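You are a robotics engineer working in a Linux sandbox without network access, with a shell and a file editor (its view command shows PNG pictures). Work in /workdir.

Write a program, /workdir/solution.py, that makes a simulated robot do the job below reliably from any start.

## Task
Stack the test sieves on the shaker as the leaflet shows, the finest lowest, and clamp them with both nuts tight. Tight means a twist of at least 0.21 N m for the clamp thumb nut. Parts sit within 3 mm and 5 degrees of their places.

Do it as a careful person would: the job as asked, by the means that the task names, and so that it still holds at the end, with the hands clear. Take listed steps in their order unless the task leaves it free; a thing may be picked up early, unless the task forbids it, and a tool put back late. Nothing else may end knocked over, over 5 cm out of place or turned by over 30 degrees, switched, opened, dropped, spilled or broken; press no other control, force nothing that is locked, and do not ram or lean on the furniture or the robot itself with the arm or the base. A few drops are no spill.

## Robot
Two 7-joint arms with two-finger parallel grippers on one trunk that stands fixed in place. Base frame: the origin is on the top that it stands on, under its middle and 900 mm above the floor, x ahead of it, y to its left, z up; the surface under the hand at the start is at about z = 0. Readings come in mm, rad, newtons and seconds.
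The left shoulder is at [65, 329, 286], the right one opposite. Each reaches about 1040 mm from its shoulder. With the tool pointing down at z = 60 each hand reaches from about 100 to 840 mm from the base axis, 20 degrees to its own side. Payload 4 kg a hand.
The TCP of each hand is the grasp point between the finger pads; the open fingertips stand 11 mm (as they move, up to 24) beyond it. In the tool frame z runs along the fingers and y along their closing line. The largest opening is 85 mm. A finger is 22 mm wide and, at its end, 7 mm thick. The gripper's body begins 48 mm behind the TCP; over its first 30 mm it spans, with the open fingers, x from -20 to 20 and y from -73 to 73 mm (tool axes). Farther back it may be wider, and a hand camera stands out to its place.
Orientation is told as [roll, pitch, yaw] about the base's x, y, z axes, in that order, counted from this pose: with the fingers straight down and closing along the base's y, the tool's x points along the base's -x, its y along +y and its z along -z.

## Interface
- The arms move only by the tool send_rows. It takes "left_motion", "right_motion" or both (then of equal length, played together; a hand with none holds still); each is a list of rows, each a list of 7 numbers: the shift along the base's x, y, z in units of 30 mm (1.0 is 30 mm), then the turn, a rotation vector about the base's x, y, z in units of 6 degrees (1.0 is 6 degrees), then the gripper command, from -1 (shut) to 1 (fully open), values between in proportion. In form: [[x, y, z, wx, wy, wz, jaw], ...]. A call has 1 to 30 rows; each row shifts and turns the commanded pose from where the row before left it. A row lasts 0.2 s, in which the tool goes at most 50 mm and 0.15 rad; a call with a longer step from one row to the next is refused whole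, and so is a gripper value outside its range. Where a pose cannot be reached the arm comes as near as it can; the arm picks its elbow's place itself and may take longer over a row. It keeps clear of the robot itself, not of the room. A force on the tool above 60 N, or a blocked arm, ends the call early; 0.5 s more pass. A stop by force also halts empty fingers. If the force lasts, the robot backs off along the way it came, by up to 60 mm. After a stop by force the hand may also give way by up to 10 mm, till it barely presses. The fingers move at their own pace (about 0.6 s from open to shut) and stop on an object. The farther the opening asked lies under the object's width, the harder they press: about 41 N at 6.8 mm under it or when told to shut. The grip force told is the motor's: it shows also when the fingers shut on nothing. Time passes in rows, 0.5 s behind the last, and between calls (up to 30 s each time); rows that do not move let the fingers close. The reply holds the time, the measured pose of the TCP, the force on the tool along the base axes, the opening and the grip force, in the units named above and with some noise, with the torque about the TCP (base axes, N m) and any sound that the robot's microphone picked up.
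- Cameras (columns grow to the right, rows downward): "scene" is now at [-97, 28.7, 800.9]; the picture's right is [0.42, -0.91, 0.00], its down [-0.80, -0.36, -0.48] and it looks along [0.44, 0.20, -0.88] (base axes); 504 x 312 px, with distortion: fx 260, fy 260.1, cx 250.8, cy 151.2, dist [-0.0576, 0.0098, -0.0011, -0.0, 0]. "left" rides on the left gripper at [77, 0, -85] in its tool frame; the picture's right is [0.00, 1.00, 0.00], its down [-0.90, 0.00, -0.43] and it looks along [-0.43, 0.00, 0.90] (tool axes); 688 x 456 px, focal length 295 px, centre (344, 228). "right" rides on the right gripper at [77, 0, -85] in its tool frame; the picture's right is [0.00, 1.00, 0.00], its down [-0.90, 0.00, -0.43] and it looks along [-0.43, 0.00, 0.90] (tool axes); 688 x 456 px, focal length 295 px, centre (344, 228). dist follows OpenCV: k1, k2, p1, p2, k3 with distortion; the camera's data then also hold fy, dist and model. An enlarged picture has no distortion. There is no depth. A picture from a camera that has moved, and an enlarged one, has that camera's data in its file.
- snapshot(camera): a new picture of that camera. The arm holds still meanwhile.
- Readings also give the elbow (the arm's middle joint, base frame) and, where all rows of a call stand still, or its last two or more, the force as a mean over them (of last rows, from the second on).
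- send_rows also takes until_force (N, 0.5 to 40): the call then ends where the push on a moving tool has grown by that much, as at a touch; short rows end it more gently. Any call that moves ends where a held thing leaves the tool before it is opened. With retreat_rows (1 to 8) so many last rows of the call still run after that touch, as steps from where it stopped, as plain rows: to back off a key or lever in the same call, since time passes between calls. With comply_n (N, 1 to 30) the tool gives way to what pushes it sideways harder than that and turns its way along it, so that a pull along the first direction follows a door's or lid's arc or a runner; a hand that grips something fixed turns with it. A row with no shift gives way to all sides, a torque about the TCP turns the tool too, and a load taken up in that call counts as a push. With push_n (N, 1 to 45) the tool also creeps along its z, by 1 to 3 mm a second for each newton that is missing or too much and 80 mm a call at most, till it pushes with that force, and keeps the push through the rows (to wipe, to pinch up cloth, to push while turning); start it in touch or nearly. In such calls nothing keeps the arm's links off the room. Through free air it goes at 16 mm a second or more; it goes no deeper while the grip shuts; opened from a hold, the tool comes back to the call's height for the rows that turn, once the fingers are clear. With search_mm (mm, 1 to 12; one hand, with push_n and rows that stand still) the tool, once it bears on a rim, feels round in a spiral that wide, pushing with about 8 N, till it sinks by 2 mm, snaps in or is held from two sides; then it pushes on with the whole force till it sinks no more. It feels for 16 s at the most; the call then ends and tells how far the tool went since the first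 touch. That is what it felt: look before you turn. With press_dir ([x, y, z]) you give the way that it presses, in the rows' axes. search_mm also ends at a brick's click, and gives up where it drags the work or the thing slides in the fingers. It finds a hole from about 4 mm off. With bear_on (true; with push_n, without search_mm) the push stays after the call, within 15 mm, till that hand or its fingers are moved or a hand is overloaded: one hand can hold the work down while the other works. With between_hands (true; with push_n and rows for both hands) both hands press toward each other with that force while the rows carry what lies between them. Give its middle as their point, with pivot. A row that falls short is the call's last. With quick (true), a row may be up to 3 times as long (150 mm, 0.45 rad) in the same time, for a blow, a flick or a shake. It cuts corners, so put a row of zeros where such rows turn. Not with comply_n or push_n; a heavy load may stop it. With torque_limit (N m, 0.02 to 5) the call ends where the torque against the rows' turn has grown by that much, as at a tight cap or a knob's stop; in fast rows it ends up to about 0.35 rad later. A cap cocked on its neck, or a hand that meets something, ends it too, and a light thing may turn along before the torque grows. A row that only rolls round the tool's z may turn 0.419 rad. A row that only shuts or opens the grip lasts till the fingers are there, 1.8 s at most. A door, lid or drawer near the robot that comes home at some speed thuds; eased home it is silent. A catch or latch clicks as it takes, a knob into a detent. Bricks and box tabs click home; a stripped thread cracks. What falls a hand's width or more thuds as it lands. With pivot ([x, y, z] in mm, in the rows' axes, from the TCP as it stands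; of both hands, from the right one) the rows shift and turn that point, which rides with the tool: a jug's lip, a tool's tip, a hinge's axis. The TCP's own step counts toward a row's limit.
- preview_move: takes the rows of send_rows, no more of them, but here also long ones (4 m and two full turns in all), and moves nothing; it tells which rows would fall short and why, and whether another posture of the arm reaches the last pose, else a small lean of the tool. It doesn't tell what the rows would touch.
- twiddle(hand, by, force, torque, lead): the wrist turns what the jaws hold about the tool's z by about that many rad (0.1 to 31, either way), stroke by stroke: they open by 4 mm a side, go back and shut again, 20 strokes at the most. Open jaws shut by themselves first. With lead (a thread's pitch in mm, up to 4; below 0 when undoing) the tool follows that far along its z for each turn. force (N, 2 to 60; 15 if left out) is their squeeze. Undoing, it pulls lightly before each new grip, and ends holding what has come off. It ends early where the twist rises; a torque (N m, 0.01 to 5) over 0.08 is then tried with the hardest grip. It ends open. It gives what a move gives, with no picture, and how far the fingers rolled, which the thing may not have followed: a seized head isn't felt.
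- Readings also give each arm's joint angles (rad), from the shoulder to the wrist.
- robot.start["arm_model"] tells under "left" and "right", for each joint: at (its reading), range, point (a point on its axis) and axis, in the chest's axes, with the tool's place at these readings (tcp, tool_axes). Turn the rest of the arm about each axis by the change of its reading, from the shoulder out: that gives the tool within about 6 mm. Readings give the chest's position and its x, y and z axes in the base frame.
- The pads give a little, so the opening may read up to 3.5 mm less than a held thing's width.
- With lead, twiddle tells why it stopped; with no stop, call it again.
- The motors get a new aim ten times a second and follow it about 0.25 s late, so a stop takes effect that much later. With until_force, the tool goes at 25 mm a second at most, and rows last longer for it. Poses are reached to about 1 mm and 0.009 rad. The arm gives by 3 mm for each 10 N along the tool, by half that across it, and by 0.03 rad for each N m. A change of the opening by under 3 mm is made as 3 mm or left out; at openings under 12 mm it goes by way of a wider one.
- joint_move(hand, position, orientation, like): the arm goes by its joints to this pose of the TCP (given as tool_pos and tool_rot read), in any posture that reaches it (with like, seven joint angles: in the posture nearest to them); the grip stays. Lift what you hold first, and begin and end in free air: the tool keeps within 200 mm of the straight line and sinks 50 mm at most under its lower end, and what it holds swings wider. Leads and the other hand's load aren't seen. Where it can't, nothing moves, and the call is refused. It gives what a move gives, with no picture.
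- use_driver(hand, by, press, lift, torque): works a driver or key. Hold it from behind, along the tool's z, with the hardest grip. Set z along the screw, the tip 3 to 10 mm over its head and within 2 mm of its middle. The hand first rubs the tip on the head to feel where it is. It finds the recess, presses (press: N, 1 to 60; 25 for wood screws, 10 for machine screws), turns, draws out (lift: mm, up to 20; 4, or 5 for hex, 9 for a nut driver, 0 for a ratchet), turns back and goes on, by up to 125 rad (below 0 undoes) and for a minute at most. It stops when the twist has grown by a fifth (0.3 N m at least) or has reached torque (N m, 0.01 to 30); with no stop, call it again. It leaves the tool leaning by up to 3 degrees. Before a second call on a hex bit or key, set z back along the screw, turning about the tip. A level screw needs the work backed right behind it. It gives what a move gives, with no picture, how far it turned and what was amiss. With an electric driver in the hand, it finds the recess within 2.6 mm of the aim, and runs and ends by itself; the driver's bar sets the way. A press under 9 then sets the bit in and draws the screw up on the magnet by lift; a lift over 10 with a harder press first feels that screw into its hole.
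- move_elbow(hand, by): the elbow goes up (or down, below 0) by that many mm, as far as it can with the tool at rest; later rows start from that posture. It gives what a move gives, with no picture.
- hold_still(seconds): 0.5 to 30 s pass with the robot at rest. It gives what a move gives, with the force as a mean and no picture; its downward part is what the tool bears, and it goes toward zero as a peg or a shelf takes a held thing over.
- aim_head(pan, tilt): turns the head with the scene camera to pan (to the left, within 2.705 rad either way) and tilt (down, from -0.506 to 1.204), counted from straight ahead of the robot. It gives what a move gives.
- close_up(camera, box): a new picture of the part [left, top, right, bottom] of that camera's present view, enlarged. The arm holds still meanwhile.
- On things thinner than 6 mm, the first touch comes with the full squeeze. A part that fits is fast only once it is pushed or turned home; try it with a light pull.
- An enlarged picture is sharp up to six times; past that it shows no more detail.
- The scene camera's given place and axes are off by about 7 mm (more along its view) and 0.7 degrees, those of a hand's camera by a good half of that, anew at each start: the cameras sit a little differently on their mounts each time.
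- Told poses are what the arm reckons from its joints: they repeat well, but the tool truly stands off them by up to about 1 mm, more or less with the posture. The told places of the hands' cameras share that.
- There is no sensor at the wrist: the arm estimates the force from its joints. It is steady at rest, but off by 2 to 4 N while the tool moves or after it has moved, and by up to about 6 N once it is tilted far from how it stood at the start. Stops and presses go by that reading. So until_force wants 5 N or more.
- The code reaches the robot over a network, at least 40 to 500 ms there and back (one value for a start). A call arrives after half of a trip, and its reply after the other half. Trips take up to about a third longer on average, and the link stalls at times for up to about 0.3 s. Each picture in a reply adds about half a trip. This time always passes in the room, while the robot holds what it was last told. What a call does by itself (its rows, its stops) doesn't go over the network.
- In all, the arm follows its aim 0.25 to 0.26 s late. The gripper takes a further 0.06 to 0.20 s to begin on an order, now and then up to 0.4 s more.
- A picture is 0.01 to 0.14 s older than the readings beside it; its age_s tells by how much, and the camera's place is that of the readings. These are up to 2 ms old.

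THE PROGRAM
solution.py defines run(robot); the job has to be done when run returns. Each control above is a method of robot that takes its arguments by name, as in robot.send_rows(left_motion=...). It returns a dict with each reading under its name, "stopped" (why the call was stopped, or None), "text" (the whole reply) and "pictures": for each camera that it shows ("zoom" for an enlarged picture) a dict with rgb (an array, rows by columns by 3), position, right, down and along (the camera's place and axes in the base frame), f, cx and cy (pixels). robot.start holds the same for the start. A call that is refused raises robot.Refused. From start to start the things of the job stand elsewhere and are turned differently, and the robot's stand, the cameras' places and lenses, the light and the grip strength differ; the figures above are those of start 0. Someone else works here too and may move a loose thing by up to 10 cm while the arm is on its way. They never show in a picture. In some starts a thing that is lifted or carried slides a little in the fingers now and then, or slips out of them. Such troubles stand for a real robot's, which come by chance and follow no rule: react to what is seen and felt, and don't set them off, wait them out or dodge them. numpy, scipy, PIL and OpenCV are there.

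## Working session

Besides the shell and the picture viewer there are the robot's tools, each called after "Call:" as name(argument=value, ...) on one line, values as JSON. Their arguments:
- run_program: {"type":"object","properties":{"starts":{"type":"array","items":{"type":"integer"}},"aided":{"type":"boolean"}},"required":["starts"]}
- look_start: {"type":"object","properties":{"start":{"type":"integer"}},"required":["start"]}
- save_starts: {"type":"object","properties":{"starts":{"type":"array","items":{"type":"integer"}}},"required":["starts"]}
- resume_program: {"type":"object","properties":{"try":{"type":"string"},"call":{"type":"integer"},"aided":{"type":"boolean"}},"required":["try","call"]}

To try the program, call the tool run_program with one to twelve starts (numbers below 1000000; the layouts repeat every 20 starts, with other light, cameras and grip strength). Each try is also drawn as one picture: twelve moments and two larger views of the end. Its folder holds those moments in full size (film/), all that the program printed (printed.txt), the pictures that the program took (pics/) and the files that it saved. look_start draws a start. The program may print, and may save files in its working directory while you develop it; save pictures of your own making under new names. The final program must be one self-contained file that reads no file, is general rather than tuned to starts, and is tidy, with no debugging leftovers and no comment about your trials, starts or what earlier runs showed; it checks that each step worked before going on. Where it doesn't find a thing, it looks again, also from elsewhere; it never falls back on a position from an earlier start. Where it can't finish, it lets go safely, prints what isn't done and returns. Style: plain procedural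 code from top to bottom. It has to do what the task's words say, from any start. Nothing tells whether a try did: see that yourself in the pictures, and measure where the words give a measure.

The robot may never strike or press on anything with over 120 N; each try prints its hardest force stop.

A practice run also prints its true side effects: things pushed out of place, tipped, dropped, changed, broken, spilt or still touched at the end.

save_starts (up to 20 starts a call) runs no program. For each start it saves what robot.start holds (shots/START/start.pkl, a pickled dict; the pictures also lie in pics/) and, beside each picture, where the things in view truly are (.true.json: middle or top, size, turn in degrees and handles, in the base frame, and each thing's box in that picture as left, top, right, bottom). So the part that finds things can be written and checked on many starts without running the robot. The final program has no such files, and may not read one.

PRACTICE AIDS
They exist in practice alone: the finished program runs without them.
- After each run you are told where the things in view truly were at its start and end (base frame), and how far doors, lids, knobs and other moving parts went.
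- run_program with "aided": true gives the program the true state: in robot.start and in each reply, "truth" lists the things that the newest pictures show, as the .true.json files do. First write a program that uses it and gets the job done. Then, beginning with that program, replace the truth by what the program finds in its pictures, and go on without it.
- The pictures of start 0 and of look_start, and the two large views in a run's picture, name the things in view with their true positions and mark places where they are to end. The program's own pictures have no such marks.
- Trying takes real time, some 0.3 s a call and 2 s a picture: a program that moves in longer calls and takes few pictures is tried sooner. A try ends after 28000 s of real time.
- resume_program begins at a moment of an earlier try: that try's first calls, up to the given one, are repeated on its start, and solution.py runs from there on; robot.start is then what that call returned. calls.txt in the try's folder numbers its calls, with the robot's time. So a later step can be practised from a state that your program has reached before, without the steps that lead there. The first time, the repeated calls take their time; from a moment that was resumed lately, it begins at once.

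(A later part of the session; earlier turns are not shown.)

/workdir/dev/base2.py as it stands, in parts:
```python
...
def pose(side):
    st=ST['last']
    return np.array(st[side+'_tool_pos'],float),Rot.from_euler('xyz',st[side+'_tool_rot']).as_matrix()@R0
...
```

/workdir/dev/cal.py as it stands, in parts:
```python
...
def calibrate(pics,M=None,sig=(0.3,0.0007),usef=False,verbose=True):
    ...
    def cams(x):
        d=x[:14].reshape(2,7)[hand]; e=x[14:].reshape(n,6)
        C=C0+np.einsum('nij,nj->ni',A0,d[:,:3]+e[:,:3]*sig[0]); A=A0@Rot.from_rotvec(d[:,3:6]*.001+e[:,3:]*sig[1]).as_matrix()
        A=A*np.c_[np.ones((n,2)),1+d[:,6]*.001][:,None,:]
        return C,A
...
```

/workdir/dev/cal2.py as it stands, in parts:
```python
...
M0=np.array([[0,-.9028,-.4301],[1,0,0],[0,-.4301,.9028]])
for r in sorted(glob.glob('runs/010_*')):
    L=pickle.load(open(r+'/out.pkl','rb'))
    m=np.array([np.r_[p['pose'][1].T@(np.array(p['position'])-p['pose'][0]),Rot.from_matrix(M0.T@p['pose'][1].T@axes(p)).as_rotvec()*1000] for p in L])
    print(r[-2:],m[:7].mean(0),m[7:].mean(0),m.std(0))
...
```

```bash
mkdir -p /workdir/src; cd /workdir; cat > src/1_head.py <<'E'
"""Stack the test sieves on the shaker, finest lowest, and clamp them with the bar and both nuts.

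Lengths are in mm. A pose is a pair (R, t): three axes as columns, and a place, in the base frame.
The hand cameras survey the bench and are calibrated on it; every part is found by fitting the edges
of its known shape to the pictures, and is measured again in the hand before it is put in place.
"""
import cv2
import numpy as np
from numpy.lib.stride_tricks import sliding_window_view
from scipy.spatial.transform import Rotation

UP = np.array([0.0, 0.0, 1.0])
FINGERS_DOWN = np.diag([-1.0, 1.0, -1.0])
CAMERA_PLACE = np.array([76.8, 0.0, -84.1])
CAMERA_AXES = np.array([[0, -0.9028, -0.4301], [1, 0, 0], [0, -0.4301, 0.9028]])

BOARD_SIZE, BOARD_TOP = (620, 260), 12.0
ROD_OFFSET, ROD_TOP = 58.0, 235.0
SIEVE_HUES = {'200 um sieve': 260, '400 um sieve': 220, '600 um sieve': 131,
              '800 um sieve': 47, '1000 um sieve': 24, '1200 um sieve': 2}
STACK = ['pan', *SIEVE_HUES, 'lid']
NUTS = ['first nut', 'second nut']


class Trouble(Exception):
    """A step that did not work."""


# ---------------------------------------------------------------- geometry

def unit(v):
    return v / np.maximum(np.linalg.norm(v, axis=-1, keepdims=True), 1e-9)


def turn(vector):
    return Rotation.from_rotvec(vector).as_matrix()


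def yawed(degrees):
    return turn(np.multiply.outer(np.radians(degrees), UP))


def angle(a, b):
    return np.degrees(np.arccos(np.clip(np.sum(unit(a) * unit(b), -1), -1, 1)))


def aligning(a, b):
    """The smallest turn that takes direction a to direction b."""
    axis = np.cross(a, b) + [1e-7, 0, 0]
    return turn(unit(axis) * np.radians(angle(a, b))[..., None])


def directions(step, lean=180):
    """Directions about step degrees apart that lean up to so many degrees from straight up."""
    found = []
    for tilt in np.radians(np.arange(0, lean + 1, step)):
        count = max(1, round(360 * np.sin(tilt) / step))
        around = np.arange(count) * 2 * np.pi / count
        found += [[np.sin(tilt) * np.cos(a), np.sin(tilt) * np.sin(a), np.cos(tilt)] for a in around]
    return np.array(found)


def grid(*ranges):
    return np.stack(np.meshgrid(*ranges, indexing='ij'), -1).reshape(-1, len(ranges))


def span(half, step):
    return np.linspace(-half, half, 2 * int(np.ceil(half / step)) + 1)


# ---------------------------------------------------------------- shapes

def make_shape(tubes=(), slabs=(), circles=(), barrels=(), frames=(), step=4.0):
    """A solid and its edges, in the part's own axes, with z up through its middle.

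    tubes (x, inner radius, outer radius, bottom, top) and slabs (half length, half width, bottom, top)
    are the solid; circles (x, radius, z), frames (half length, half width, z) and the sides of
    barrels (x, radius, bottom, top) are the lines that show in a picture.
    """
    points, tangents = [], []
    for x, radius, z in circles:
        a = np.linspace(0, 2 * np.pi, max(12, round(2 * np.pi * radius / step)), endpoint=False)
        points.append(np.c_[x + radius * np.cos(a), radius * np.sin(a), np.full(len(a), z)])
        tangents.append(np.c_[-np.sin(a), np.cos(a), np.zeros(len(a))])
    for length, width, z in frames:
        for side, along in ((grid(span(length - step, step), [-width, width], [z]), [1, 0, 0]),
                            (grid([-length, length], span(width - step, step), [z]), [0, 1, 0])):
            points.append(side)
            tangents.append(np.tile(along, (len(side), 1)))
    sides = [(x, radius * hand, (bottom + top) / 2 + z) for x, radius, bottom, top in barrels
             for z in span((top - bottom) / 2 - 2, step) for hand in (-1, 1)]
    points = np.vstack(points)
    return {'tubes': tubes, 'slabs': slabs, 'points': points, 'tangents': np.vstack(tangents),
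            'sides': np.array(sides).reshape(-1, 3), 'size': np.linalg.norm(points, axis=1).max()}


SIEVE = make_shape(
    tubes=[(0, 26.2, 29, -7, 13), (0, 0, 25.5, -13, -7)], barrels=[(0, 29, -7, 13)],
    circles=[(0, 29, 13), (0, 26.2, 13), (0, 29, -7), (0, 26.2, -7), (0, 25.5, -13)])
LID = make_shape(
    tubes=[(0, 0, 29, -6, -2), (0, 0, 25.5, -12, -6), (0, 0, 11.5, -2, 12)], barrels=[(0, 11.5, -2, 12)],
    circles=[(0, 29, -2), (0, 29, -6), (0, 11.5, 12), (0, 11.5, -2), (0, 25.5, -12)], step=3.5)
NUT = make_shape(
    tubes=[(0, 4.2, 15, -4.5, 7.5), (0, 4.2, 8, -7.5, -4.5)], barrels=[(0, 15, -4.5, 7.5)],
    circles=[(0, 15, 7.5), (0, 15, -4.5), (0, 4.2, 7.5), (0, 8, -7.5), (0, 8, -4.5), (0, 4.2, -7.5)], step=2.0)
BAR = make_shape(
    slabs=[(74, 13, -5, 5)], frames=[(74, 13, 5), (74, 13, -5)],
    circles=[(x, 5, z) for x in (-ROD_OFFSET, ROD_OFFSET) for z in (-5, 5)])
SHAKER = make_shape(
    slabs=[(80, 50, -34, 0)], tubes=[(0, 26.2, 32.2, 0, 6)], frames=[(80, 50, -2)],
    circles=[(0, 26.2, 6), (0, 32.2, 6), (0, 32.2, 0), (0, 26.2, 0)],
    barrels=[(x, 6, 10, 160) for x in (-ROD_OFFSET, ROD_OFFSET)], step=6.0)


def shape_of(name):
    return NUT if name in NUTS else {'lid': LID, 'bar': BAR, 'shaker': SHAKER}.get(name, SIEVE)


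def inside(shape, points, skin=0.15):
    x, y, z = np.moveaxis(points, -1, 0)
    found = np.zeros(x.shape, bool)
    for middle, inner, outer, bottom, top in shape['tubes']:
        radius = np.hypot(x - middle, y)
        found |= (radius > (inner and inner + skin)) & (radius < outer - skin) & (z > bottom + skin) & (z < top - skin)
    for length, width, bottom, top in shape['slabs']:
        found |= (abs(x) < length - skin) & (abs(y) < width - skin) & (z > bottom + skin) & (z < top - skin)
    return found


def outline(shape, eyes):
    """For each eye (in the part's axes): points on the edges, their tangents, and which of them it sees."""
    x, radius, z = shape['sides'].T
    bearing = np.arctan2(eyes[:, 1:2], eyes[:, :1] - x)
    bearing = bearing + np.arccos(np.clip(radius / np.hypot(eyes[:, 1:2], eyes[:, :1] - x + 1e-6), -1, 1))
    sides = np.stack([x + radius * np.cos(bearing), radius * np.sin(bearing), z + 0 * bearing], -1)
    fixed = np.broadcast_to(shape['points'], (len(eyes), *shape['points'].shape))
    points = np.concatenate([fixed, sides], 1).astype(np.float32)
    tangents = np.vstack([shape['tangents'], np.tile(UP, (len(x), 1))])
    rays = unit(eyes[:, None] - points).astype(np.float32)
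    seen = np.ones(points.shape[:2], bool)
    for distance in (1, 2, 3.5, *np.arange(5, 58, 2.5)):
        seen &= ~inside(shape, points + np.float32(distance) * rays)
    return points, tangents, seen


def fingertip(opening):
    """How far the fingertips stand beyond the TCP."""
    return np.sqrt(57.0 ** 2 - (opening / 2 - 4.9) ** 2) - 32.5


def finger_boxes(opening):
    """Fingers, knuckles and palm as boxes (lowest corner, highest corner) in the tool's axes."""
    gap, tip = opening / 2, fingertip(opening)
    half = [([-11, gap, -60], [11, gap + 7.5, tip]),
            ([-11, gap, -60], [11, gap + 14, tip - 7]),
            ([-19, gap, -90], [19, min(gap + 31, 73), tip - 42]),
            ([-20, 0, -90], [20, max(gap + 25, 62), -30]),
            ([-37, 0, -130], [37, 37, -62])]
    mirrored = [([low[0], -high[1], low[2]], [high[0], -low[1], high[2]]) for low, high in half]
    return np.array(half + mirrored, float)


def corners(box):
    return grid(*np.transpose(box))


E
cat > src/2_vision.py <<'E'
# ---------------------------------------------------------------- pictures

def make_view(picture, hand, opening):
    """A picture with its camera's data as told, and a mask of the pixels that the gripper leaves free."""
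    u, _, vt = np.linalg.svd(np.transpose([picture['right'], picture['down'], picture['along']]))
    told = (u @ vt, np.array(picture['position'], float))
    tool_axes = told[0] @ CAMERA_AXES.T
    rgb = np.asarray(picture['rgb'], np.float32)
    return {'hand': hand, 'rgb': rgb, 'told': told, 'opening': opening, 'f': picture['f'],
            'centre': np.array([picture['cx'], picture['cy']]) - 0.5,
            'tool': (tool_axes, told[1] - tool_axes @ CAMERA_PLACE),
            'log': cv2.GaussianBlur(np.log(rgb + 25), (0, 0), 0.6 if picture['f'] < 500 else 1.2)}


def mount_view(view, mount):
    """Put the camera where it truly sits: mount is its shift and turn in its own axes."""
    axes, place = view['told']
    view['axes'], view['eye'] = axes @ turn(mount[3:]), place + axes @ mount[:3]
    view['free'] = np.ones(view['rgb'].shape[:2], np.uint8)
    for box in finger_boxes(view['opening']):
        box[0, 2] = max(box[0, 2], -75)
        pixels = project(view, corners(box) @ view['tool'][0].T + view['tool'][1])
        cv2.fillConvexPoly(view['free'], cv2.convexHull(np.clip(pixels, -2e4, 2e4).astype(np.int32)), 0)
    view['free'] = cv2.erode(view['free'], np.ones((5, 5)), borderValue=0)
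    return view


def project(view, points):
    local = (points - view['eye']) @ view['axes']
    return view['centre'] + view['f'] * local[..., :2] / np.maximum(local[..., 2:], 1.0)


def rays_of(view, pixels):
    return unit(np.concatenate([(pixels - view['centre']) / view['f'], np.ones_like(pixels[..., :1])], -1)
                @ view['axes'].T)


def sample(image, pixels):
    return cv2.remap(image, np.atleast_3d(pixels.T).T.astype(np.float32), None, cv2.INTER_LINEAR)


def shows(view, points):
    return sample(view['free'], project(view, np.reshape(points, (1, -1, 3))))[0] > 0


def plane(z, step, x=(20, 720), y=(-620, 680)):
    """A level grid of points over the bench, rows along y."""
    xs, ys = np.meshgrid(np.arange(*x, step), np.arange(*y, step))
    return np.dstack([xs, ys, np.full(xs.shape, z)]).astype(float)


# ---------------------------------------------------------------- calibration

def features(view):
    """Features of the picture as seen from straight above: their rays in the camera's axes, and descriptors."""
    step = 1.1
    points = plane(10, step)
    pixels = project(view, points)
    top = cv2.remap(view['rgb'].mean(2).astype(np.uint8), pixels.astype(np.float32), None, cv2.INTER_CUBIC)
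    sift = cv2.SIFT_create(1500, contrastThreshold=0.015)
    keys = sift.detect(top, sample(cv2.erode(view['free'], np.ones((15, 15))), pixels))
    keys = list({(round(key.pt[0]), round(key.pt[1])): key for key in keys}.values())
    for key in keys:
        key.angle = 0
    keys, descriptors = sift.compute(top, keys)
    places = points[0, 0] + np.array([[*key.pt, 0.25] for key in keys]) * step - 0.25 * step
    return unit((places - view['eye']) @ view['axes']), descriptors


def ray_gaps(eyes, axes, first, second, ray1, ray2):
    """By how many radians matched rays miss each other, and how far along each of them that is."""
    a, b = np.einsum('nij,nj->ni', axes[first], ray1), np.einsum('nij,nj->ni', axes[second], ray2)
    normal, base = np.cross(a, b), eyes[second] - eyes[first]
    depths = [np.sum(np.cross(base, ray) * normal, 1) / np.sum(normal ** 2, 1) for ray in (b, a)]
    return np.sum(base * unit(normal), 1) / np.hypot(*depths), np.minimum(*depths)


def calibrate(views):
    """Each hand camera's shift and turn on its mount, such that rays to the same feature meet."""
    found = [features(mount_view(view, np.zeros(6))) for view in views]
    pairs = [(i, j, found[i][0][best.queryIdx], found[j][0][best.trainIdx])
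             for i in range(len(views)) for j in range(i)
             for best, other in cv2.BFMatcher().knnMatch(found[i][1], found[j][1], k=2)
             if best.distance < 0.7 * other.distance]
    if len(pairs) < 200:
        raise Trouble('the pictures show too little to calibrate the cameras')
    pairs = [np.array(column) for column in zip(*pairs)]
    eyes, axes = np.array([view['eye'] for view in views]), np.array([view['axes'] for view in views])
    gaps, depths = ray_gaps(eyes, axes, *pairs)
    pairs = [column[(abs(gaps) < 0.04) & (depths > 100) & (depths < 1000)] for column in pairs]
    owner = np.array([view['hand'] == 'left' for view in views], int)
    mount_spread, view_spread = np.repeat([5, 0.01], 3), np.repeat([0.3, 0.0007], 3)

    def misses(x):
        x = x.reshape(-1, 6)
        off = x[owner] * mount_spread + x[2:] * view_spread
        return 295 * ray_gaps(eyes + np.einsum('nij,nj->ni', axes, off[:, :3]), axes @ turn(off[:, 3:]), *pairs)[0]

    x = np.zeros(6 * (2 + len(views)))
    for scale in (3, 3, 1.5, 0.7, 0.5, 0.5, 0.5):
        miss = misses(x)
        slopes = np.array([misses(x + step) - miss for step in 1e-3 * np.eye(len(x))]) / 1e-3
        weighted = slopes / (scale ** 2 + miss ** 2)
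        x -= np.linalg.solve(weighted @ slopes.T + np.eye(len(x)), weighted @ miss + x)
    return {'right': x[:6] * mount_spread, 'left': x[6:12] * mount_spread}


# ---------------------------------------------------------------- fitting shapes to edges

def edge_field(view, point, scale, half):
    """The picture as from a camera aimed at the point, scale mm to a pixel: that camera's axes, the edges'
    directions as doubled angles, and which pixels are free."""
    along = unit(point - view['eye'])
    right = unit(np.cross(view['axes'][:, 1], along))
    axes = np.c_[right, np.cross(along, right), along]
    finer = view['f'] * scale / np.linalg.norm(point - view['eye'])
    steps = np.arange(-half, half + 1) * scale
    pixels = project(view, point + steps[None, :, None] * axes[:, 0] + steps[:, None, None] * axes[:, 1])
    image = sample(cv2.GaussianBlur(view['log'], (0, 0), 0.4 * finer) if finer > 1.5 else view['log'], pixels)
    dy, dx = np.gradient(image, axis=(0, 1))
    xx, yy, xy = (dx * dx).mean(2), (dy * dy).mean(2), (dx * dy).mean(2)
    free = cv2.erode(sample(view['free'], pixels), np.ones((3, 3))).astype(np.float32)
    field = np.dstack([yy - xx, -2 * xy]) * (free / (xx + yy + 0.04 ** 2))[..., None]
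    return axes, cv2.GaussianBlur(field, (0, 0), 0.6), free


def spot(shape, point, turns, shifts, views, count=4):
    """The poses, among the given turns and shifts from the point, whose edges match the pictures best."""
    half = 24
    scale = shape['size'] / (half - 4)
    reach = int(np.ceil(np.linalg.norm(shifts, axis=1).max() / scale))
    total, weight = np.zeros((len(turns), len(shifts))), 1e-6
    for view in views:
        axes, field, free = edge_field(view, point, scale, half + reach)
        points, tangents, seen = outline(shape, (view['eye'] - point) @ turns)
        to_camera = np.swapaxes(turns, 1, 2) @ axes
        local, tangents = points @ to_camera, tangents @ to_camera
        depth = np.linalg.norm(point - view['eye'])
        cells = np.rint(local[..., :2] * depth / (depth + local[..., 2:]) / scale).astype(int)
        cells = np.clip(cells + half, 0, 2 * half)
        line = (tangents[..., 0] + 1j * tangents[..., 1]) ** 2 * seen
        line = line / np.sqrt(abs(line) + 1e-6)
        line = line / np.sqrt(abs(line).sum(1, keepdims=True))
        templates = np.zeros((len(turns), 2, 2 * half + 1, 2 * half + 1), np.float32)
        for channel, part in enumerate((line.real, line.imag)):
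            np.add.at(templates, (np.arange(len(turns))[:, None], channel, cells[..., 1], cells[..., 0]), part)
        patches = sliding_window_view(field, (2 * half + 1, 2 * half + 1), (0, 1))
        response = templates.reshape(len(turns), -1) @ patches.reshape((2 * reach + 1) ** 2, -1).T
        moved = np.rint(shifts @ axes[:, :2] / scale).astype(int) + reach
        total += response[:, moved[:, 1] * (2 * reach + 1) + moved[:, 0]]
        weight += free.mean()
    best, poses = total.max(1) / weight, []
    for _ in range(count):
        k = best.argmax()
        poses.append((turns[k], point + shifts[total[k].argmax()]))
        best[angle(turns[:, :, 2], turns[k][:, 2]) < 25] = -np.inf
    return poses


def find_edges(shape, pose, view, reach):
    """Seek each visible edge point up to reach mm to either side. Gives the points (in the part's axes), the
    normals of the planes through the eye in which the edges were found, and the edges' contrast."""
    R, t = pose
    points, tangents, seen = outline(shape, (view['eye'] - t)[None] @ R)
    world, along = points[0] @ R.T + t, tangents @ R.T
    across = np.cross(unit(world - view['eye']), along)
    keep = seen[0] & shows(view, world) & (np.linalg.norm(across, axis=1) > 0.3)
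    if not keep.any():
        return np.zeros((0, 3)), np.zeros((0, 3)), np.zeros(0)
    world, along, across = world[keep], along[keep], unit(across[keep])
    pixel = np.linalg.norm(t - view['eye']) / view['f']
    blur = max(0.7 * pixel, reach / 5)
    steps = span(reach + blur, blur / 2)
    line = world[:, None] + steps[:, None] * across[:, None]
    profile = np.mean([sample(view['log'], project(view, line + k * 1.5 * blur * along[:, None]))
                       for k in (-1, 0, 1)], 0)
    contrast = np.sqrt(np.mean((profile[:, 4:] - profile[:, :-4]) ** 2, 2))
    steps = steps[2:-2]
    peak = np.zeros(contrast.shape, bool)
    peak[:, 1:-1] = (contrast[:, 1:-1] >= contrast[:, :-2]) & (contrast[:, 1:-1] > contrast[:, 2:])
    merit = peak * contrast / (contrast + 0.15) * np.exp(-(steps / reach) ** 2)
    k, rows = np.clip(merit.argmax(1), 1, len(steps) - 2), np.arange(len(world))
    before, at, after = contrast[rows, k - 1], contrast[rows, k], contrast[rows, k + 1]
    offset = steps[k] + (steps[1] - steps[0]) * np.clip((after - before) / (2 * (2 * at - before - after) + 1e-9), -1, 1)
    normals = unit(np.cross(world + offset[:, None] * across - view['eye'], along))
    return points[0][keep], normals, at * peak[rows, k]


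def fit(shape, pose, views, reach=3.0, spread=(10, 10, 10, 20, 20, 20), frame=np.eye(3)):
    """Move a pose till the shape's edges lie on those in the pictures; also gives the share that then do.

    spread tells how far the given pose may be off, along and about the frame's axes (mm, degrees).
    """
    R, t = pose
    stiffness = np.kron(np.eye(2), frame) / np.r_[spread[:3], np.radians(spread[3:])]
    stiffness = stiffness @ stiffness.T
    for width in np.geomspace(reach, 0.8, 7):
        found = []
        for view in views:
            pixel = np.linalg.norm(t - view['eye']) / view['f']
            points, normals, contrast = find_edges(shape, (R, t), view, max(width, 1.3 * pixel))
            found.append(np.c_[points, normals, normals @ view['eye'], contrast, 0 * contrast + 0.3 * pixel + 0.15])
        points, normals, level, contrast, noise = np.split(np.vstack(found), [3, 6, 7, 8], 1)
        level, strength, noise = level[:, 0], contrast[:, 0] ** 2 / (contrast[:, 0] ** 2 + 0.05 ** 2), noise[:, 0]
        for _ in range(3):
            miss = np.sum(normals * (points @ R.T + t), 1) - level
            slopes = np.c_[normals, np.cross(points @ R.T, normals)]
            weighted = slopes.T * 0.3 * strength / (np.maximum(noise, width / 3) ** 2 + miss ** 2)
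            drift = np.r_[t - pose[1], Rotation.from_matrix(R @ pose[0].T).as_rotvec()]
            step = -np.linalg.solve(weighted @ slopes + stiffness, weighted @ miss + stiffness @ drift)
            R, t = turn(step[3:]) @ R, t + step[:3]
    return (R, t), np.sum(strength * np.exp(-(miss / noise) ** 2 / 2)) / (len(miss) + 10)


E
cat > dev/data.py <<'E'
import sys,glob,pickle,json,time,os
import numpy as np
np.set_printoptions(precision=2,suppress=True,linewidth=190)
def load(ns,parts=None):
    for f in sorted(glob.glob('/workdir/src/*.py')): exec(compile(open(f).read(),f,'exec'),ns)
NAMES=['shaker','pan','200 um sieve','400 um sieve','600 um sieve','800 um sieve','1000 um sieve','1200 um sieve','lid','bar','first nut','second nut']
def truth12(L):
    best=max([p['truth'] for p in L if p.get('truth')],key=lambda t:sum(x['name'] in('sieve shaker','catch pan','test sieve','sieve lid','clamp bar','clamp thumb nut') for x in t))
    return dict(zip(NAMES,best[:12]))
def survey_views(ns,run):
    L=pickle.load(open(run+'/out.pkl','rb'))
    V=[ns['make_view'](p,p['cam'],p['opening']) for p in L]
    f=run+'/mount.pkl'
    if not os.path.exists(f): pickle.dump(ns['calibrate'](V),open(f,'wb'))
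    m=pickle.load(open(f,'rb'))
    return [ns['mount_view'](v,m[v['hand']]) for v in V],truth12(L),L
def overlay(ns,shape,pose,v,size=240,pad=1.3):
    cv2=ns['cv2']; R,t=pose
    c=ns['project'](v,t); s=shape['size']*pad*v['f']/((t-v['eye'])@v['axes'][:,2]); k=2*s/size
    im=cv2.warpAffine(v['rgb'],np.array([[k,0,c[0]-s],[0,k,c[1]-s]]),(size,size),flags=cv2.WARP_INVERSE_MAP|cv2.INTER_CUBIC).clip(0,255).astype(np.uint8)
    P,_,seen=ns['outline'](shape,(v['eye']-t)[None]@R); W=P[0]@R.T+t
    for u,ok in zip((ns['project'](v,W[seen[0]])-c+s)/k,ns['shows'](v,W[seen[0]])): cv2.circle(im,(int(round(u[0])),int(round(u[1]))),1,(0,255,0) if ok else (255,0,0),-1)
    return im
def sheet(ims,cols,name='/tmp/m.png'):
    import cv2
    ims=list(ims)+[np.zeros_like(ims[0])]*(-len(ims)%cols)
    cv2.imwrite(name,np.vstack([np.hstack(ims[i:i+cols]) for i in range(0,len(ims),cols)])[...,::-1])
E
cat > dev/t1.py <<'E'
import sys; sys.path.insert(0,'dev')
from data import *
load(globals())
ims=[]
for run in sorted(glob.glob('runs/010_*'))[::2]:
    t0=time.time(); V,T,L=survey_views(globals(),run); print(run,pickle.load(open(run+'/mount.pkl','rb'))['left']*[1,1,1,1e3,1e3,1e3],'%.1f'%(time.time()-t0))
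    for n in NAMES[1:]:
        if n=='bar' or (n in SIEVE_HUES and not T[n]['tilt'] and n!='400 um sieve'): continue
        t0=time.time(); P=np.array(T[n]['centre']); sh=shape_of(n)
        W=sorted([v for v in V if shows(v,P)[0]],key=lambda v:np.linalg.norm(v['eye']-P))[:6]
        H=spot(sh,P+[4,-3,2],aligning(UP,directions(15)),grid(span(12,1.5),span(12,1.5),span(9,1.5)),W); t1=time.time()
        F=[fit(sh,h,W) for h in H]
        k=np.argmax([f[1] for f in F])
        print('  %-14s'%n,len(W),'tilt',T[n]['tilt'],[(round(angle(f[0][0][:,2],UP)),round(float(f[1]),2)) for f in F],F[k][0][1]-P,'%.1f %.1f'%(t1-t0,time.time()-t1))
        ims.append(overlay(globals(),sh,F[k][0],W[0],200))
sheet(ims,9)
E
python3 dev/t1.py
```

```text
runs/010_start20 [-0.81  1.91 -2.38 -2.73 -2.86 -1.61] 4.7
  pan            6 tilt 0 [(168, 0.48), (1, 0.58), (31, 0.31), (163, 0.47)] [ 0.43  0.56 -1.82] 0.2 0.3
  400 um sieve   6 tilt 0 [(177, 0.43), (1, 0.54), (156, 0.33), (20, 0.37)] [-0.05  0.7  -2.59] 0.2 0.3
  lid            6 tilt 0 [(2, 0.53), (16, 0.41), (11, 0.38), (169, 0.32)] [ 0.62  0.97 -0.96] 0.2 0.3
  first nut      6 tilt 0 [(2, 0.47), (176, 0.47), (31, 0.5), (18, 0.47)] [-0.36  1.89 -1.76] 0.3 0.3
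  second nut     6 tilt 27 [(25, 0.53), (62, 0.36), (149, 0.42), (173, 0.37)] [ 0.45  0.41 -1.53] 0.3 0.2
runs/010_start23 [-1.42  3.42 -3.92  7.36  2.07  4.16] 5.1
  pan            6 tilt 0 [(176, 0.46), (2, 0.45), (150, 0.37), (158, 0.37)] [0.51 0.92 1.25] 0.2 0.2
  400 um sieve   6 tilt 0 [(0, 0.54), (171, 0.45), (19, 0.38), (172, 0.36)] [ 0.29  0.37 -0.25] 0.2 0.2
  lid            6 tilt 0 [(3, 0.65), (177, 0.4), (165, 0.37), (8, 0.41)] [0.18 0.2  0.09] 0.2 0.3
  first nut      6 tilt 24 [(22, 0.54), (15, 0.37), (159, 0.36), (4, 0.38)] [-0.05 -0.34 -0.33] 0.2 0.2
  second nut     6 tilt 0 [(5, 0.57), (175, 0.37), (24, 0.49), (153, 0.36)] [-0.12 -0.48 -2.14] 0.2 0.2
runs/010_start25 [ 0.42  6.06  7.19 -0.69  0.93 -0.52] 4.1
  pan            6 tilt 0 [(170, 0.4), (2, 0.43), (167, 0.32), (174, 0.37)] [-0.19 -0.71 -0.64] 0.2 0.2
  400 um sieve   6 tilt 0 [(2, 0.53), (177, 0.46), (158, 0.37), (14, 0.43)] [-0.31 -0.37 -0.74] 0.2 0.2
  800 um sieve   6 tilt 26 [(29, 0.33), (166, 0.29), (6, 0.31), (23, 0.28)] [ 0.83 -0.04 -0.64] 0.2 0.2
  lid            6 tilt 0 [(4, 0.54), (20, 0.33), (5, 0.5), (4, 0.54)] [ 0.09 -1.04 -0.06] 0.2 0.3
  first nut      6 tilt 0 [(3, 0.73), (175, 0.26), (5, 0.67), (8, 0.33)] [ 0.05 -0.44 -1.47] 0.2 0.2
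  second nut     5 tilt 0 [(6, 0.5), (174, 0.36), (31, 0.46), (34, 0.5)] [ 0.   -1.22 -0.29] 0.2 0.2
runs/010_start27 [-2.21  0.45  0.8   2.16 -1.81  0.78] 4.1
  pan            6 tilt 0 [(164, 0.46), (13, 0.42), (9, 0.37), (171, 0.4)] [-2.9   0.22 -1.19] 0.2 0.2
  400 um sieve   6 tilt 0 [(1, 0.05), (168, 0.37), (177, 0.01), (177, 0.36)] [ 0.42  0.36 -3.51] 0.2 0.3
  lid            6 tilt 0 [(2, 0.3), (177, 0.44), (9, 0.36), (162, 0.37)] [  0.75   1.01 -10.67] 0.2 0.3
  first nut      6 tilt 0 [(2, 0.58), (178, 0.42), (17, 0.53), (17, 0.53)] [-0.67  0.73 -0.86] 0.2 0.2
  second nut     6 tilt 28 [(145, 0.47), (34, 0.57), (9, 0.41), (172, 0.42)] [-0.87 -0.19 -0.86] 0.2 0.2
runs/010_start32 [ 3.01 -0.35 -0.11  5.02 -0.68  0.78] 4.4
  pan            6 tilt 0 [(168, 0.39), (1, 0.49), (26, 0.37), (160, 0.38)] [ 1.74 -0.02 -2.77] 0.2 0.3
  400 um sieve   6 tilt 0 [(1, 0.52), (179, 0.43), (151, 0.38), (24, 0.35)] [ 1.2  -0.48 -4.57] 0.2 0.3
  1200 um sieve  6 tilt 26 [(27, 0.41), (167, 0.34), (20, 0.32), (162, 0.38)] [ 0.97 -0.5  -2.92] 0.2 0.3
  lid            6 tilt 0 [(1, 0.73), (176, 0.49), (176, 0.02), (163, 0.44)] [-0.4   0.84 -1.08] 0.2 0.3
  first nut      6 tilt 0 [(2, 0.55), (177, 0.4), (29, 0.37), (139, 0.35)] [-1.   -0.04  0.12] 0.2 0.2
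  second nut     6 tilt 0 [(2, 0.52), (25, 0.44), (176, 0.38), (23, 0.47)] [ 1.67 -0.78 -1.12] 0.2 0.2
runs/010_start38 [ 0.23  2.69 -1.52  9.49  4.61 -6.29] 3.6
  pan            6 tilt 0 [(161, 0.44), (12, 0.37), (170, 0.39), (166, 0.41)] [ 1.57 -1.62  2.58] 0.2 0.2
  400 um sieve   6 tilt 0 [(3, 0.46), (175, 0.36), (175, 0.42), (177, 0.0)] [ 0.38  0.11 -0.14] 0.2 0.2
  lid            6 tilt 0 [(2, 0.44), (14, 0.41), (16, 0.38), (171, 0.38)] [-1.31 -0.33  0.39] 0.2 0.3
  first nut      6 tilt 0 [(4, 0.49), (30, 0.49), (155, 0.39), (142, 0.38)] [-2.14  0.61 -1.28] 0.2 0.2
  second nut     6 tilt 90 [(92, 0.59), (87, 0.45), (24, 0.31), (158, 0.34)] [-2.87 -0.99 -0.63] 0.2 0.2
```

View /tmp/m.png

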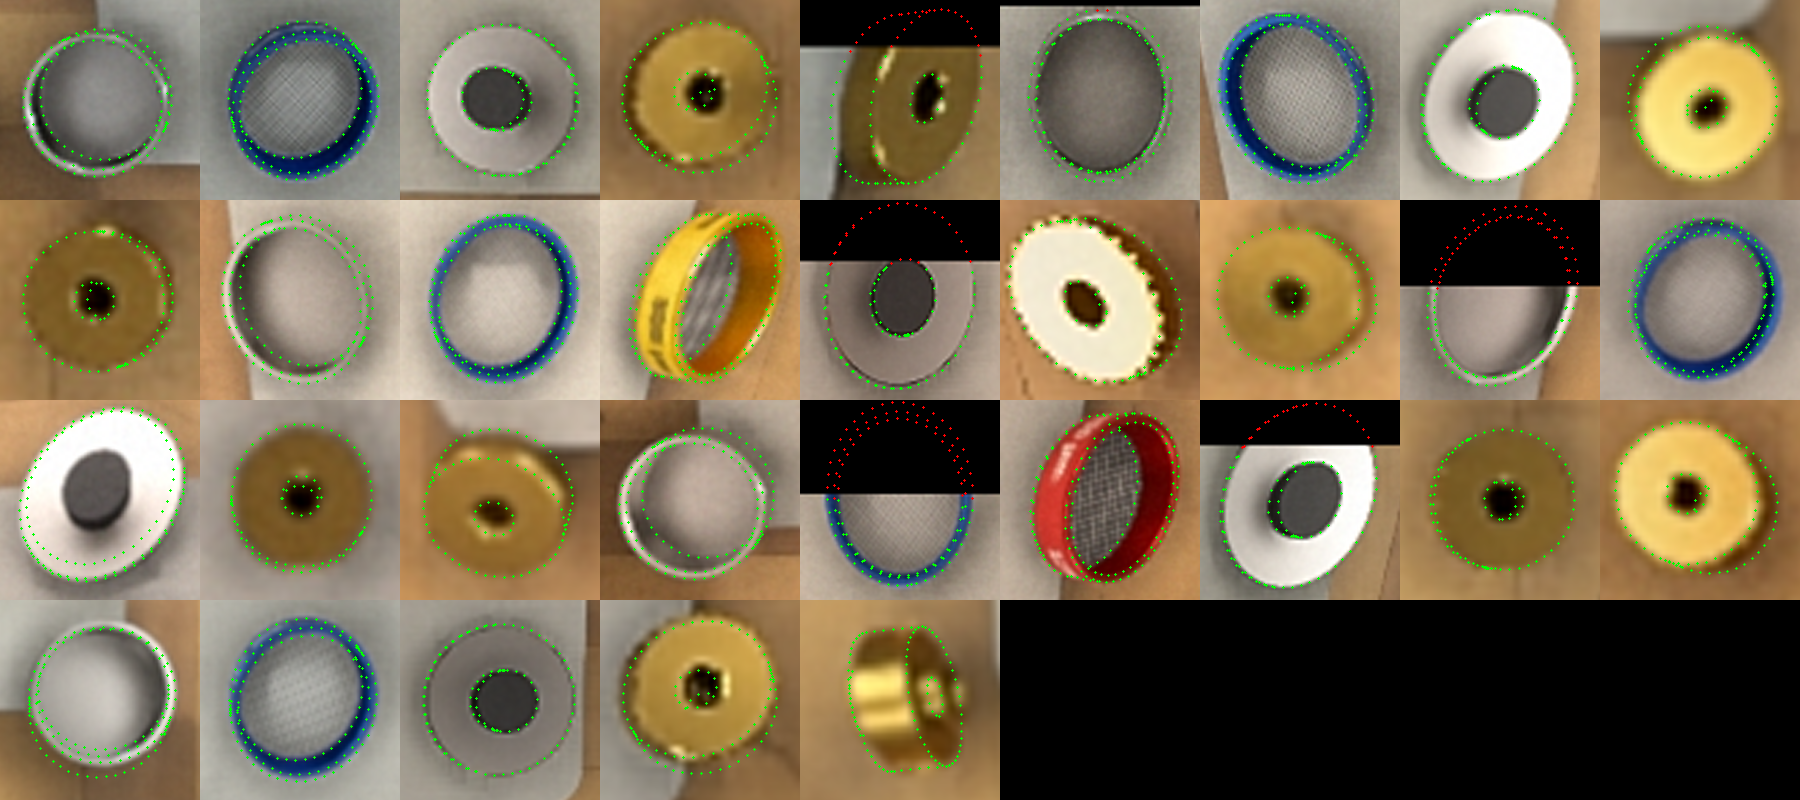

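```bash
cd /workdir; python3 - <<'E'
s=open('src/2_vision.py').read()
s=s.replace("""    merit = peak * contrast""","""    peak &= sample(view['free'], project(view, line)).all(1)[:, None]
    merit = peak * contrast""")
s=s.replace("""        weight += free.mean()""","""        weight += free.mean()""")
open('src/2_vision.py','w').write(s)
E
cat > src/3_find.py <<'E'
# ---------------------------------------------------------------- finding things

MAP_STEP = 3.0


def top_view(views, images, z):
    """The mean of one image for each view, laid out on a level plane; zero where under two views see it."""
    points = plane(z, MAP_STEP)
    total, count = 0.0, 0.0
    for view, image in zip(views, images):
        pixels = project(view, points)
        free = sample(view['free'], pixels).astype(np.float32)
        total, count = total + free * sample(image.astype(np.float32), pixels), count + free
    return np.where(count >= 2, total / np.maximum(count, 1), 0)


def patches(top, length, width, z, count=1, band=12):
    """Poses of the rectangles (discs, if width is None) on a top view that stand out most from a band round them."""
    steps = span(np.ceil((np.hypot(length, width or 0) / 2 + 2 * band) / MAP_STEP) * MAP_STEP, MAP_STEP)
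    cells = np.dstack([*np.meshgrid(steps, steps), np.zeros((len(steps),) * 2)])
    yaws = np.arange(0, 180, min(4, 600 / length)) if width else [0]
    best, best_yaw = np.full(top.shape, -np.inf), np.zeros(top.shape)
    for yaw in yaws:
        x, y, _ = np.moveaxis(abs(cells @ yawed(yaw)), -1, 0)
        beyond = np.maximum(x - length / 2, y - width / 2) if width else np.hypot(x, y) - length / 2
        within, around = (beyond < 0) & (beyond > -3 * band), (beyond > 0) & (beyond < 2 * band)
        score = cv2.filter2D(top, -1, within / within.sum() - around / around.sum())
        best_yaw[score > best] = yaw
        best = np.maximum(best, score)
    points, found = plane(z, MAP_STEP), []
    for _ in range(count):
        k = np.unravel_index(best.argmax(), best.shape)
        found.append((yawed(best_yaw[k]), points[k]))
        best[np.linalg.norm(points - points[k], axis=2) < 0.6 * length] = -np.inf
    return found


def over_board(board, points, margin=0.0):
    local = abs((points - board[1]) @ board[0])
    return (local[..., 0] < BOARD_SIZE[0] / 2 + margin) & (local[..., 1] < BOARD_SIZE[1] / 2 + margin)


def ground(board, points):
    return BOARD_TOP * over_board(board, points)


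def find_board(views):
    """The board is the grey rectangle on the wood."""
    grey = [np.clip(0.8 - (view['log'][..., 0] - view['log'][..., 2]), 0, 0.7) for view in views]
    return patches(top_view(views, grey, BOARD_TOP), *BOARD_SIZE, BOARD_TOP)[0]


def read_colours(views, board):
    """Give each view hue, saturation and value, with the board as white, and tell which pixels show bare ground."""
    spots = grid(span(300, 10), span(120, 10), [0]) @ board[0].T + board[1]
    for view in views:
        view['board'] = sample(view['rgb'], project(view, spots[None]))[0][shows(view, spots)]
    for view in views:
        white = np.median(np.vstack([other['board'] for other in views if other['hand'] == view['hand']]), 0)
        if len(view['board']) > 300:
            white = white * np.median(view['board'][:, 1]) / white[1]
        view['hsv'] = cv2.cvtColor(cv2.GaussianBlur(view['rgb'], (0, 0), 0.8) / white, cv2.COLOR_RGB2HSV)
        hue, saturation, value = np.moveaxis(view['hsv'], -1, 0)
        rays = rays_of(view, np.dstack(np.meshgrid(np.arange(hue.shape[1]), np.arange(hue.shape[0]))))
        hits = view['eye'] + rays * (BOARD_TOP - view['eye'][2]) / np.minimum(rays[..., 2:], -0.01)
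        wood = (abs(hue - 34) < 4.5) & (abs(saturation - 0.45) < 0.1) & (value > 0.6)
        plain = (saturation < 0.12) & (abs(value - 0.97) < 0.2) & over_board(board, hits, 4)
        view['bare'] = wood | plain


def tint(view, name):
    """Which pixels of a view could belong to the named thing, by their colour."""
    hue, saturation, value = np.moveaxis(view['hsv'], -1, 0)
    if name in SIEVE_HUES:
        tolerance = 6 if 10 < SIEVE_HUES[name] < 60 else 14
        return (abs((hue - SIEVE_HUES[name] + 180) % 360 - 180) < tolerance) & (saturation > 0.4) & ~view['bare']
    if name in NUTS:
        return (hue > 30) & (hue < 65) & (saturation > 0.2) & ~view['bare']
    if name == 'shaker':
        return (abs(hue - 214) < 15) & (abs(saturation - 0.26) < 0.14)
    if name == 'bar':
        return (value < 0.45) & (saturation < 0.4)
    return (saturation < 0.25) & ~view['bare']


def best_views(views, point, count=6):
    around = point + grid([-15, 15], [-15, 15], [0])
    return sorted((view for view in views if shows(view, around).all()),
                  key=lambda view: np.linalg.norm(view['eye'] - point))[:count]


def body(shape, pose, step=4.0):
    """Points that fill a thing."""
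    points = grid(*[np.linspace(-half, half, int(2 * half / step) + 2) for half in abs(shape['points']).max(0)])
    return np.vstack([points[inside(shape, points, -0.1)], shape['points']]) @ pose[0].T + pose[1]


def oddness(shape, pose, board):
    """How unlike a thing at rest a pose is: off the ground or in it, propped up by nothing, or overturned."""
    points = shape['points'] @ pose[0].T + pose[1]
    floors = ground(board, points)
    tilt = angle(pose[0][:, 2], UP)
    propped = floors.min() != floors.max() or over_board(board, pose[1], 25) != over_board(board, pose[1], -25)
    askew = 0 if propped else min(tilt, abs(tilt - 90), 180 - tilt)
    return (np.clip(abs((points[:, 2] - floors).min()) - 2.5, 0, 8) * 0.012 + np.clip(askew - 6, 0, 12) * 0.008
            + 0.05 * (tilt > 60) + 0.04 * (tilt > 120))


def locate(shape, point, views, board, within):
    """The pose of a thing that rests within so many mm of the point, and how well it fits."""
    if shape is BAR:
        turns = yawed(np.arange(0, 180, 3))
    else:
        turns = aligning(UP, directions(15))
    step = shape['size'] / 20
    shifts = grid(span(within, step), span(within, step), span(within, step))
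    fits = [fit(shape, pose, views) for pose in spot(shape, point, turns, shifts, views)]
    return max(((pose, quality - oddness(shape, pose, board)) for pose, quality in fits), key=lambda found: found[1])


def find_shaker(views, board):
    top = top_view(views, [tint(view, 'shaker') for view in views], 46)
    R, t = patches(top * over_board(board, plane(46, MAP_STEP), 40), 160, 100, 46)[0]
    return fit(SHAKER, (R, t), best_views(views, t, 10), 6, (5, 5, 1, 0.1, 0.1, 5))


def find_thing(name, views, board, taken):
    """Search the bench for a loose thing, leaving out the places of those already known."""
    shape, z = shape_of(name), 14 if name in NUTS else 26
    tints = [tint(view, name) for view in views]
    cells = plane(z, MAP_STEP)
    allowed = over_board(board, cells, 220).astype(np.uint8)
    for other, pose in taken.items():
        filled = (body(shape_of(other), pose)[:, :2] - cells[0, 0, :2]) / MAP_STEP
        cv2.fillConvexPoly(allowed, cv2.convexHull(np.rint(filled).astype(np.int32)), 0)
    top = top_view(views, tints, z) * cv2.erode(allowed, np.ones((3, 3)))
    size = (148, 26) if shape is BAR else (30 if name in NUTS else 58, None)
    found = []
    for _, point in patches(top, *size, z, 3 if name in SIEVE_HUES or shape is BAR else 10, 6):
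        near = best_views(views, point)
        if len(near) >= 2:
            pose, quality = locate(shape, point, near, board, 12)
            points = body(shape, pose)[None]
            match = np.mean([sample(tint(view, name).astype(np.float32), project(view, points)).mean()
                             for view in near])
            found.append((quality, match, pose))
    return found


E
cat > dev/t2.py <<'E'
import sys; sys.path.insert(0,'dev')
from data import *
load(globals())
for run in sorted(glob.glob('runs/010_*')):
    V,T,L=survey_views(globals(),run); t0=time.time()
    board=find_board(V); read_colours(V,board)
    B=[t for p in L for t in p['truth'] if t['name']=='sieve board'][0]
    yw=lambda R,y:(np.degrees(np.arctan2(R[1,0],R[0,0]))-y+90)%180-90
    sh,q=find_shaker(V,board)
    print(run[-2:],'board',board[1][:2]-B['centre'][:2],'%.1f'%yw(board[0],B['yaw']),'shaker',sh[1]-[*T['shaker']['centre'][:2],46],'%.1f %.2f'%(yw(sh[0],T['shaker']['yaw']),q),'%.1fs'%(time.time()-t0))
    taken={'shaker':sh}; s=''
    for n in [*SIEVE_HUES,'bar','lid','pan',*NUTS]:
        F=find_thing(n,V,board,taken)
        d=lambda f:min(np.linalg.norm(f[2][1]-T[m]['centre']) for m in (NUTS if n in NUTS else [n]))
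        good=[f for f in F if d(f)<12]; bad=[f for f in F if d(f)>=25]
        key=lambda f:f[0]+f[1]*.5
        g=max(good,key=key) if good else None; b=max(bad,key=key) if bad else (0,0)
        if g: taken[n]=g[2]
        s+=' |%s '%n[:4]+('%.0f %d° %.2f/%.2f'%(d(g),angle(g[2][0][:,2],UP),g[0],g[1]) if g else 'MISS')+' (%.2f/%.2f)'%b[:2]
    print('   ',s,'%.0fs'%(time.time()-t0))
E
python3 dev/t2.py
```

```text
20 board [0. 2.] 0.0 shaker [ 0.68  0.76 -1.2 ] -0.6 0.59 2.2s
     |200  2 0° 0.57/0.35 (0.15/0.22) |400  MISS (0.41/0.74) |600  1 2° 0.51/0.32 (0.09/0.22) |800  1 0° 0.57/0.46 (0.16/0.06) |1000 MISS (0.01/0.61) |1200 MISS (0.29/0.67) |bar 3 8° 0.68/0.78 (0.17/0.57) |lid 2 2° 0.53/0.64 (0.40/0.73) |pan 2 0° 0.59/0.71 (0.33/0.85) |firs 2 2° 0.65/0.93 (0.35/0.55) |seco 2 25° 0.53/0.88 (0.35/0.55) 28s
21 board [0. 0.] 0.0 shaker [ 0.48  0.67 -1.71] 0.1 0.60 2.1s
     |200  2 0° 0.55/0.34 (0.07/0.10) |400  MISS (0.41/0.70) |600  3 26° 0.44/0.38 (0.00/0.00) |800  1 1° 0.69/0.51 (0.20/0.08) |1000 MISS (0.19/0.44) |1200 MISS (0.22/0.84) |bar 3 6° 0.71/0.82 (0.15/0.57) |lid 2 0° 0.60/0.77 (0.35/0.90) |pan 4 0° 0.49/0.61 (0.40/0.88) |firs 2 4° 0.64/0.93 (0.28/0.61) |seco 2 3° 0.63/0.91 (0.28/0.61) 27s
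23 board [0. 0.] 0.0 shaker [ 0.17  0.14 -0.99] 0.1 0.56 2.2s
     |200  1 0° 0.47/0.25 (0.01/0.07) |400  MISS (0.46/0.78) |600  0 1° 0.48/0.26 (0.01/0.05) |800  0 1° 0.64/0.51 (0.13/0.14) |1000 MISS (0.19/0.49) |1200 MISS (0.19/0.87) |bar 4 7° 0.72/0.78 (0.13/0.51) |lid 0 2° 0.66/0.68 (0.29/0.94) |pan 1 2° 0.45/0.60 (0.33/0.89) |firs 2 5° 0.64/0.79 (0.30/0.44) |seco 0 21° 0.55/0.92 (0.30/0.44) 30s
24 board [0. 1.] 0.0 shaker [ 0.07  0.67 -1.78] 0.0 0.55 2.5s
     |200  3 1° 0.45/0.34 (0.20/0.03) |400  0 23° 0.53/0.58 (0.52/0.73) |600  1 2° 0.47/0.23 (0.07/0.23) |800  1 0° 0.56/0.46 (0.15/0.13) |1000 MISS (0.17/0.46) |1200 MISS (0.14/0.82) |bar 4 7° 0.68/0.78 (0.13/0.70) |lid 2 1° 0.60/0.66 (0.37/0.76) |pan 1 0° 0.53/0.71 (0.40/0.88) |firs 2 1° 0.55/0.94 (0.23/0.60) |seco 1 5° 0.59/0.85 (0.23/0.60) 27s
25 board [-1. -2.] 0.0 shaker [ 0.21 -0.5  -0.81] -0.4 0.56 2.1s
     |200  1 0° 0.62/0.36 (0.24/0.18) |400  MISS (0.13/0.90) |600  1 0° 0.55/0.35 (0.11/0.14) |800  1 29° 0.33/0.47 (0.18/0.33) |1000 MISS (0.25/0.45) |1200 MISS (0.39/0.44) |bar 2 11° 0.57/0.79 (0.18/0.60) |lid 1 3° 0.53/0.67 (0.10/0.95) |pan 4 10° 0.32/0.56 (0.23/0.88) |firs 2 5° 0.53/0.76 (0.20/0.81) |seco 1 175° 0.43/0.58 (0.20/0.81) 28s
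26 board [-1.  0.] 0.0 shaker [-0.29  0.16 -1.43] 0.0 0.58 2.3s
     |200  2 0° 0.55/0.35 (0.12/0.06) |400  MISS (0.38/0.75) |600  0 16° 0.47/0.40 (0.20/0.22) |800  1 1° 0.61/0.46 (0.20/0.04) |1000 MISS (0.16/0.25) |1200 MISS (0.08/0.77) |bar 3 11° 0.70/0.84 (0.19/0.49) |lid 1 1° 0.50/0.85 (0.35/0.78) |pan 1 1° 0.57/0.73 (0.25/0.92) |firs 1 43° 0.57/0.84 (0.28/0.46) |seco 2 4° 0.55/0.85 (0.28/0.46) 30s
27 board [0. 1.] 0.0 shaker [-0.42  0.53 -1.75] -0.0 0.53 2.3s
     |200  1 0° 0.48/0.33 (0.16/0.24) |400  MISS (0.30/0.74) |600  2 5° 0.47/0.29 (0.00/0.00) |800  1 0° 0.52/0.45 (-0.02/0.18) |1000 MISS (0.25/0.36) |1200 MISS (0.12/0.95) |bar 4 7° 0.67/0.77 (0.12/0.66) |lid 2 2° 0.61/0.79 (0.09/0.95) |pan MISS (0.29/0.89) |firs 1 34° 0.57/0.85 (0.23/0.54) |seco 2 1° 0.57/0.80 (0.23/0.54) 28s
31 board [-2.  1.] -0.1 shaker [-1.47  0.67 -1.21] -0.1 0.49 2.1s
     |200  3 1° 0.49/0.36 (0.14/0.18) |400  MISS (0.48/0.79) |600  2 0° 0.47/0.31 (0.16/0.09) |800  2 2° 0.57/0.45 (0.03/0.06) |1000 MISS (0.13/0.52) |1200 MISS (0.24/0.77) |bar 3 9° 0.44/0.76 (0.13/0.66) |lid 2 1° 0.49/0.73 (0.29/0.97) |pan 1 1° 0.39/0.62 (0.30/0.89) |firs 2 5° 0.51/0.88 (0.29/0.35) |seco 7 108° 0.37/0.66 (0.41/0.30) 26s
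32 board [2. 1.] 0.9 shaker [-0.47  0.88  0.56] 0.7 0.54 2.1s
     |200  1 0° 0.53/0.37 (0.19/0.17) |400  MISS (0.27/0.98) |600  2 4° 0.47/0.34 (0.00/0.00) |800  3 1° 0.61/0.47 (0.06/0.09) |1000 MISS (0.22/0.42) |1200 3 27° 0.34/0.63 (0.11/0.95) |bar 1 6° 0.44/0.77 (0.13/0.59) |lid 1 0° 0.72/0.70 (0.34/0.79) |pan 3 0° 0.48/0.76 (0.22/0.95) |firs 2 2° 0.52/0.92 (0.27/0.56) |seco 1 2° 0.55/0.77 (0.27/0.56) 26s
35 board [-1. -2.] 0.0 shaker [-0.19 -0.4  -0.47] -0.0 0.58 2.3s
     |200  2 0° 0.60/0.37 (0.19/0.07) |400  MISS (0.31/0.81) |600  3 1° 0.61/0.37 (0.09/0.16) |800  1 1° 0.60/0.50 (-0.00/0.06) |1000 MISS (0.16/0.28) |1200 1 27° 0.43/0.66 (0.15/0.68) |bar 2 12° 0.64/0.85 (0.26/0.58) |lid 2 1° 0.36/0.65 (0.41/0.64) |pan 2 1° 0.55/0.61 (0.24/0.95) |firs 2 4° 0.56/0.85 (0.25/0.44) |seco 3 43° 0.52/0.85 (0.30/0.38) 30s
38 board [-1. -2.] 0.0 shaker [-0.1   0.19 -1.25] 0.3 0.55 2.3s
     |200  1 0° 0.57/0.35 (0.01/0.14) |400  MISS (0.30/0.85) |600  0 1° 0.52/0.36 (0.15/0.07) |800  1 1° 0.54/0.49 (0.20/0.05) |1000 MISS (0.16/0.44) |1200 MISS (0.32/0.69) |bar 4 14° 0.57/0.82 (0.20/0.58) |lid 2 1° 0.45/0.69 (0.39/0.72) |pan 3 12° 0.36/0.73 (0.22/0.92) |firs 1 5° 0.55/0.90 (0.15/0.77) |seco 1 87° 0.54/0.88 (0.15/0.77) 31s
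39 board [1. 0.] -0.2 shaker [ 0.51  0.79 -1.08] -0.4 0.51 2.1s
     |200  3 1° 0.45/0.30 (0.05/0.19) |400  MISS (0.23/0.91) |600  3 3° 0.42/0.29 (0.04/0.20) |800  1 2° 0.46/0.38 (0.05/0.15) |1000 MISS (0.05/0.27) |1200 MISS (0.16/0.87) |bar 7 11° 0.60/0.83 (0.12/0.40) |lid 1 2° 0.40/0.66 (0.29/0.95) |pan 1 24° 0.41/0.68 (0.25/0.92) |firs 2 2° 0.53/0.71 (0.42/0.42) |seco 1 7° 0.45/0.84 (0.42/0.42) 29s
```

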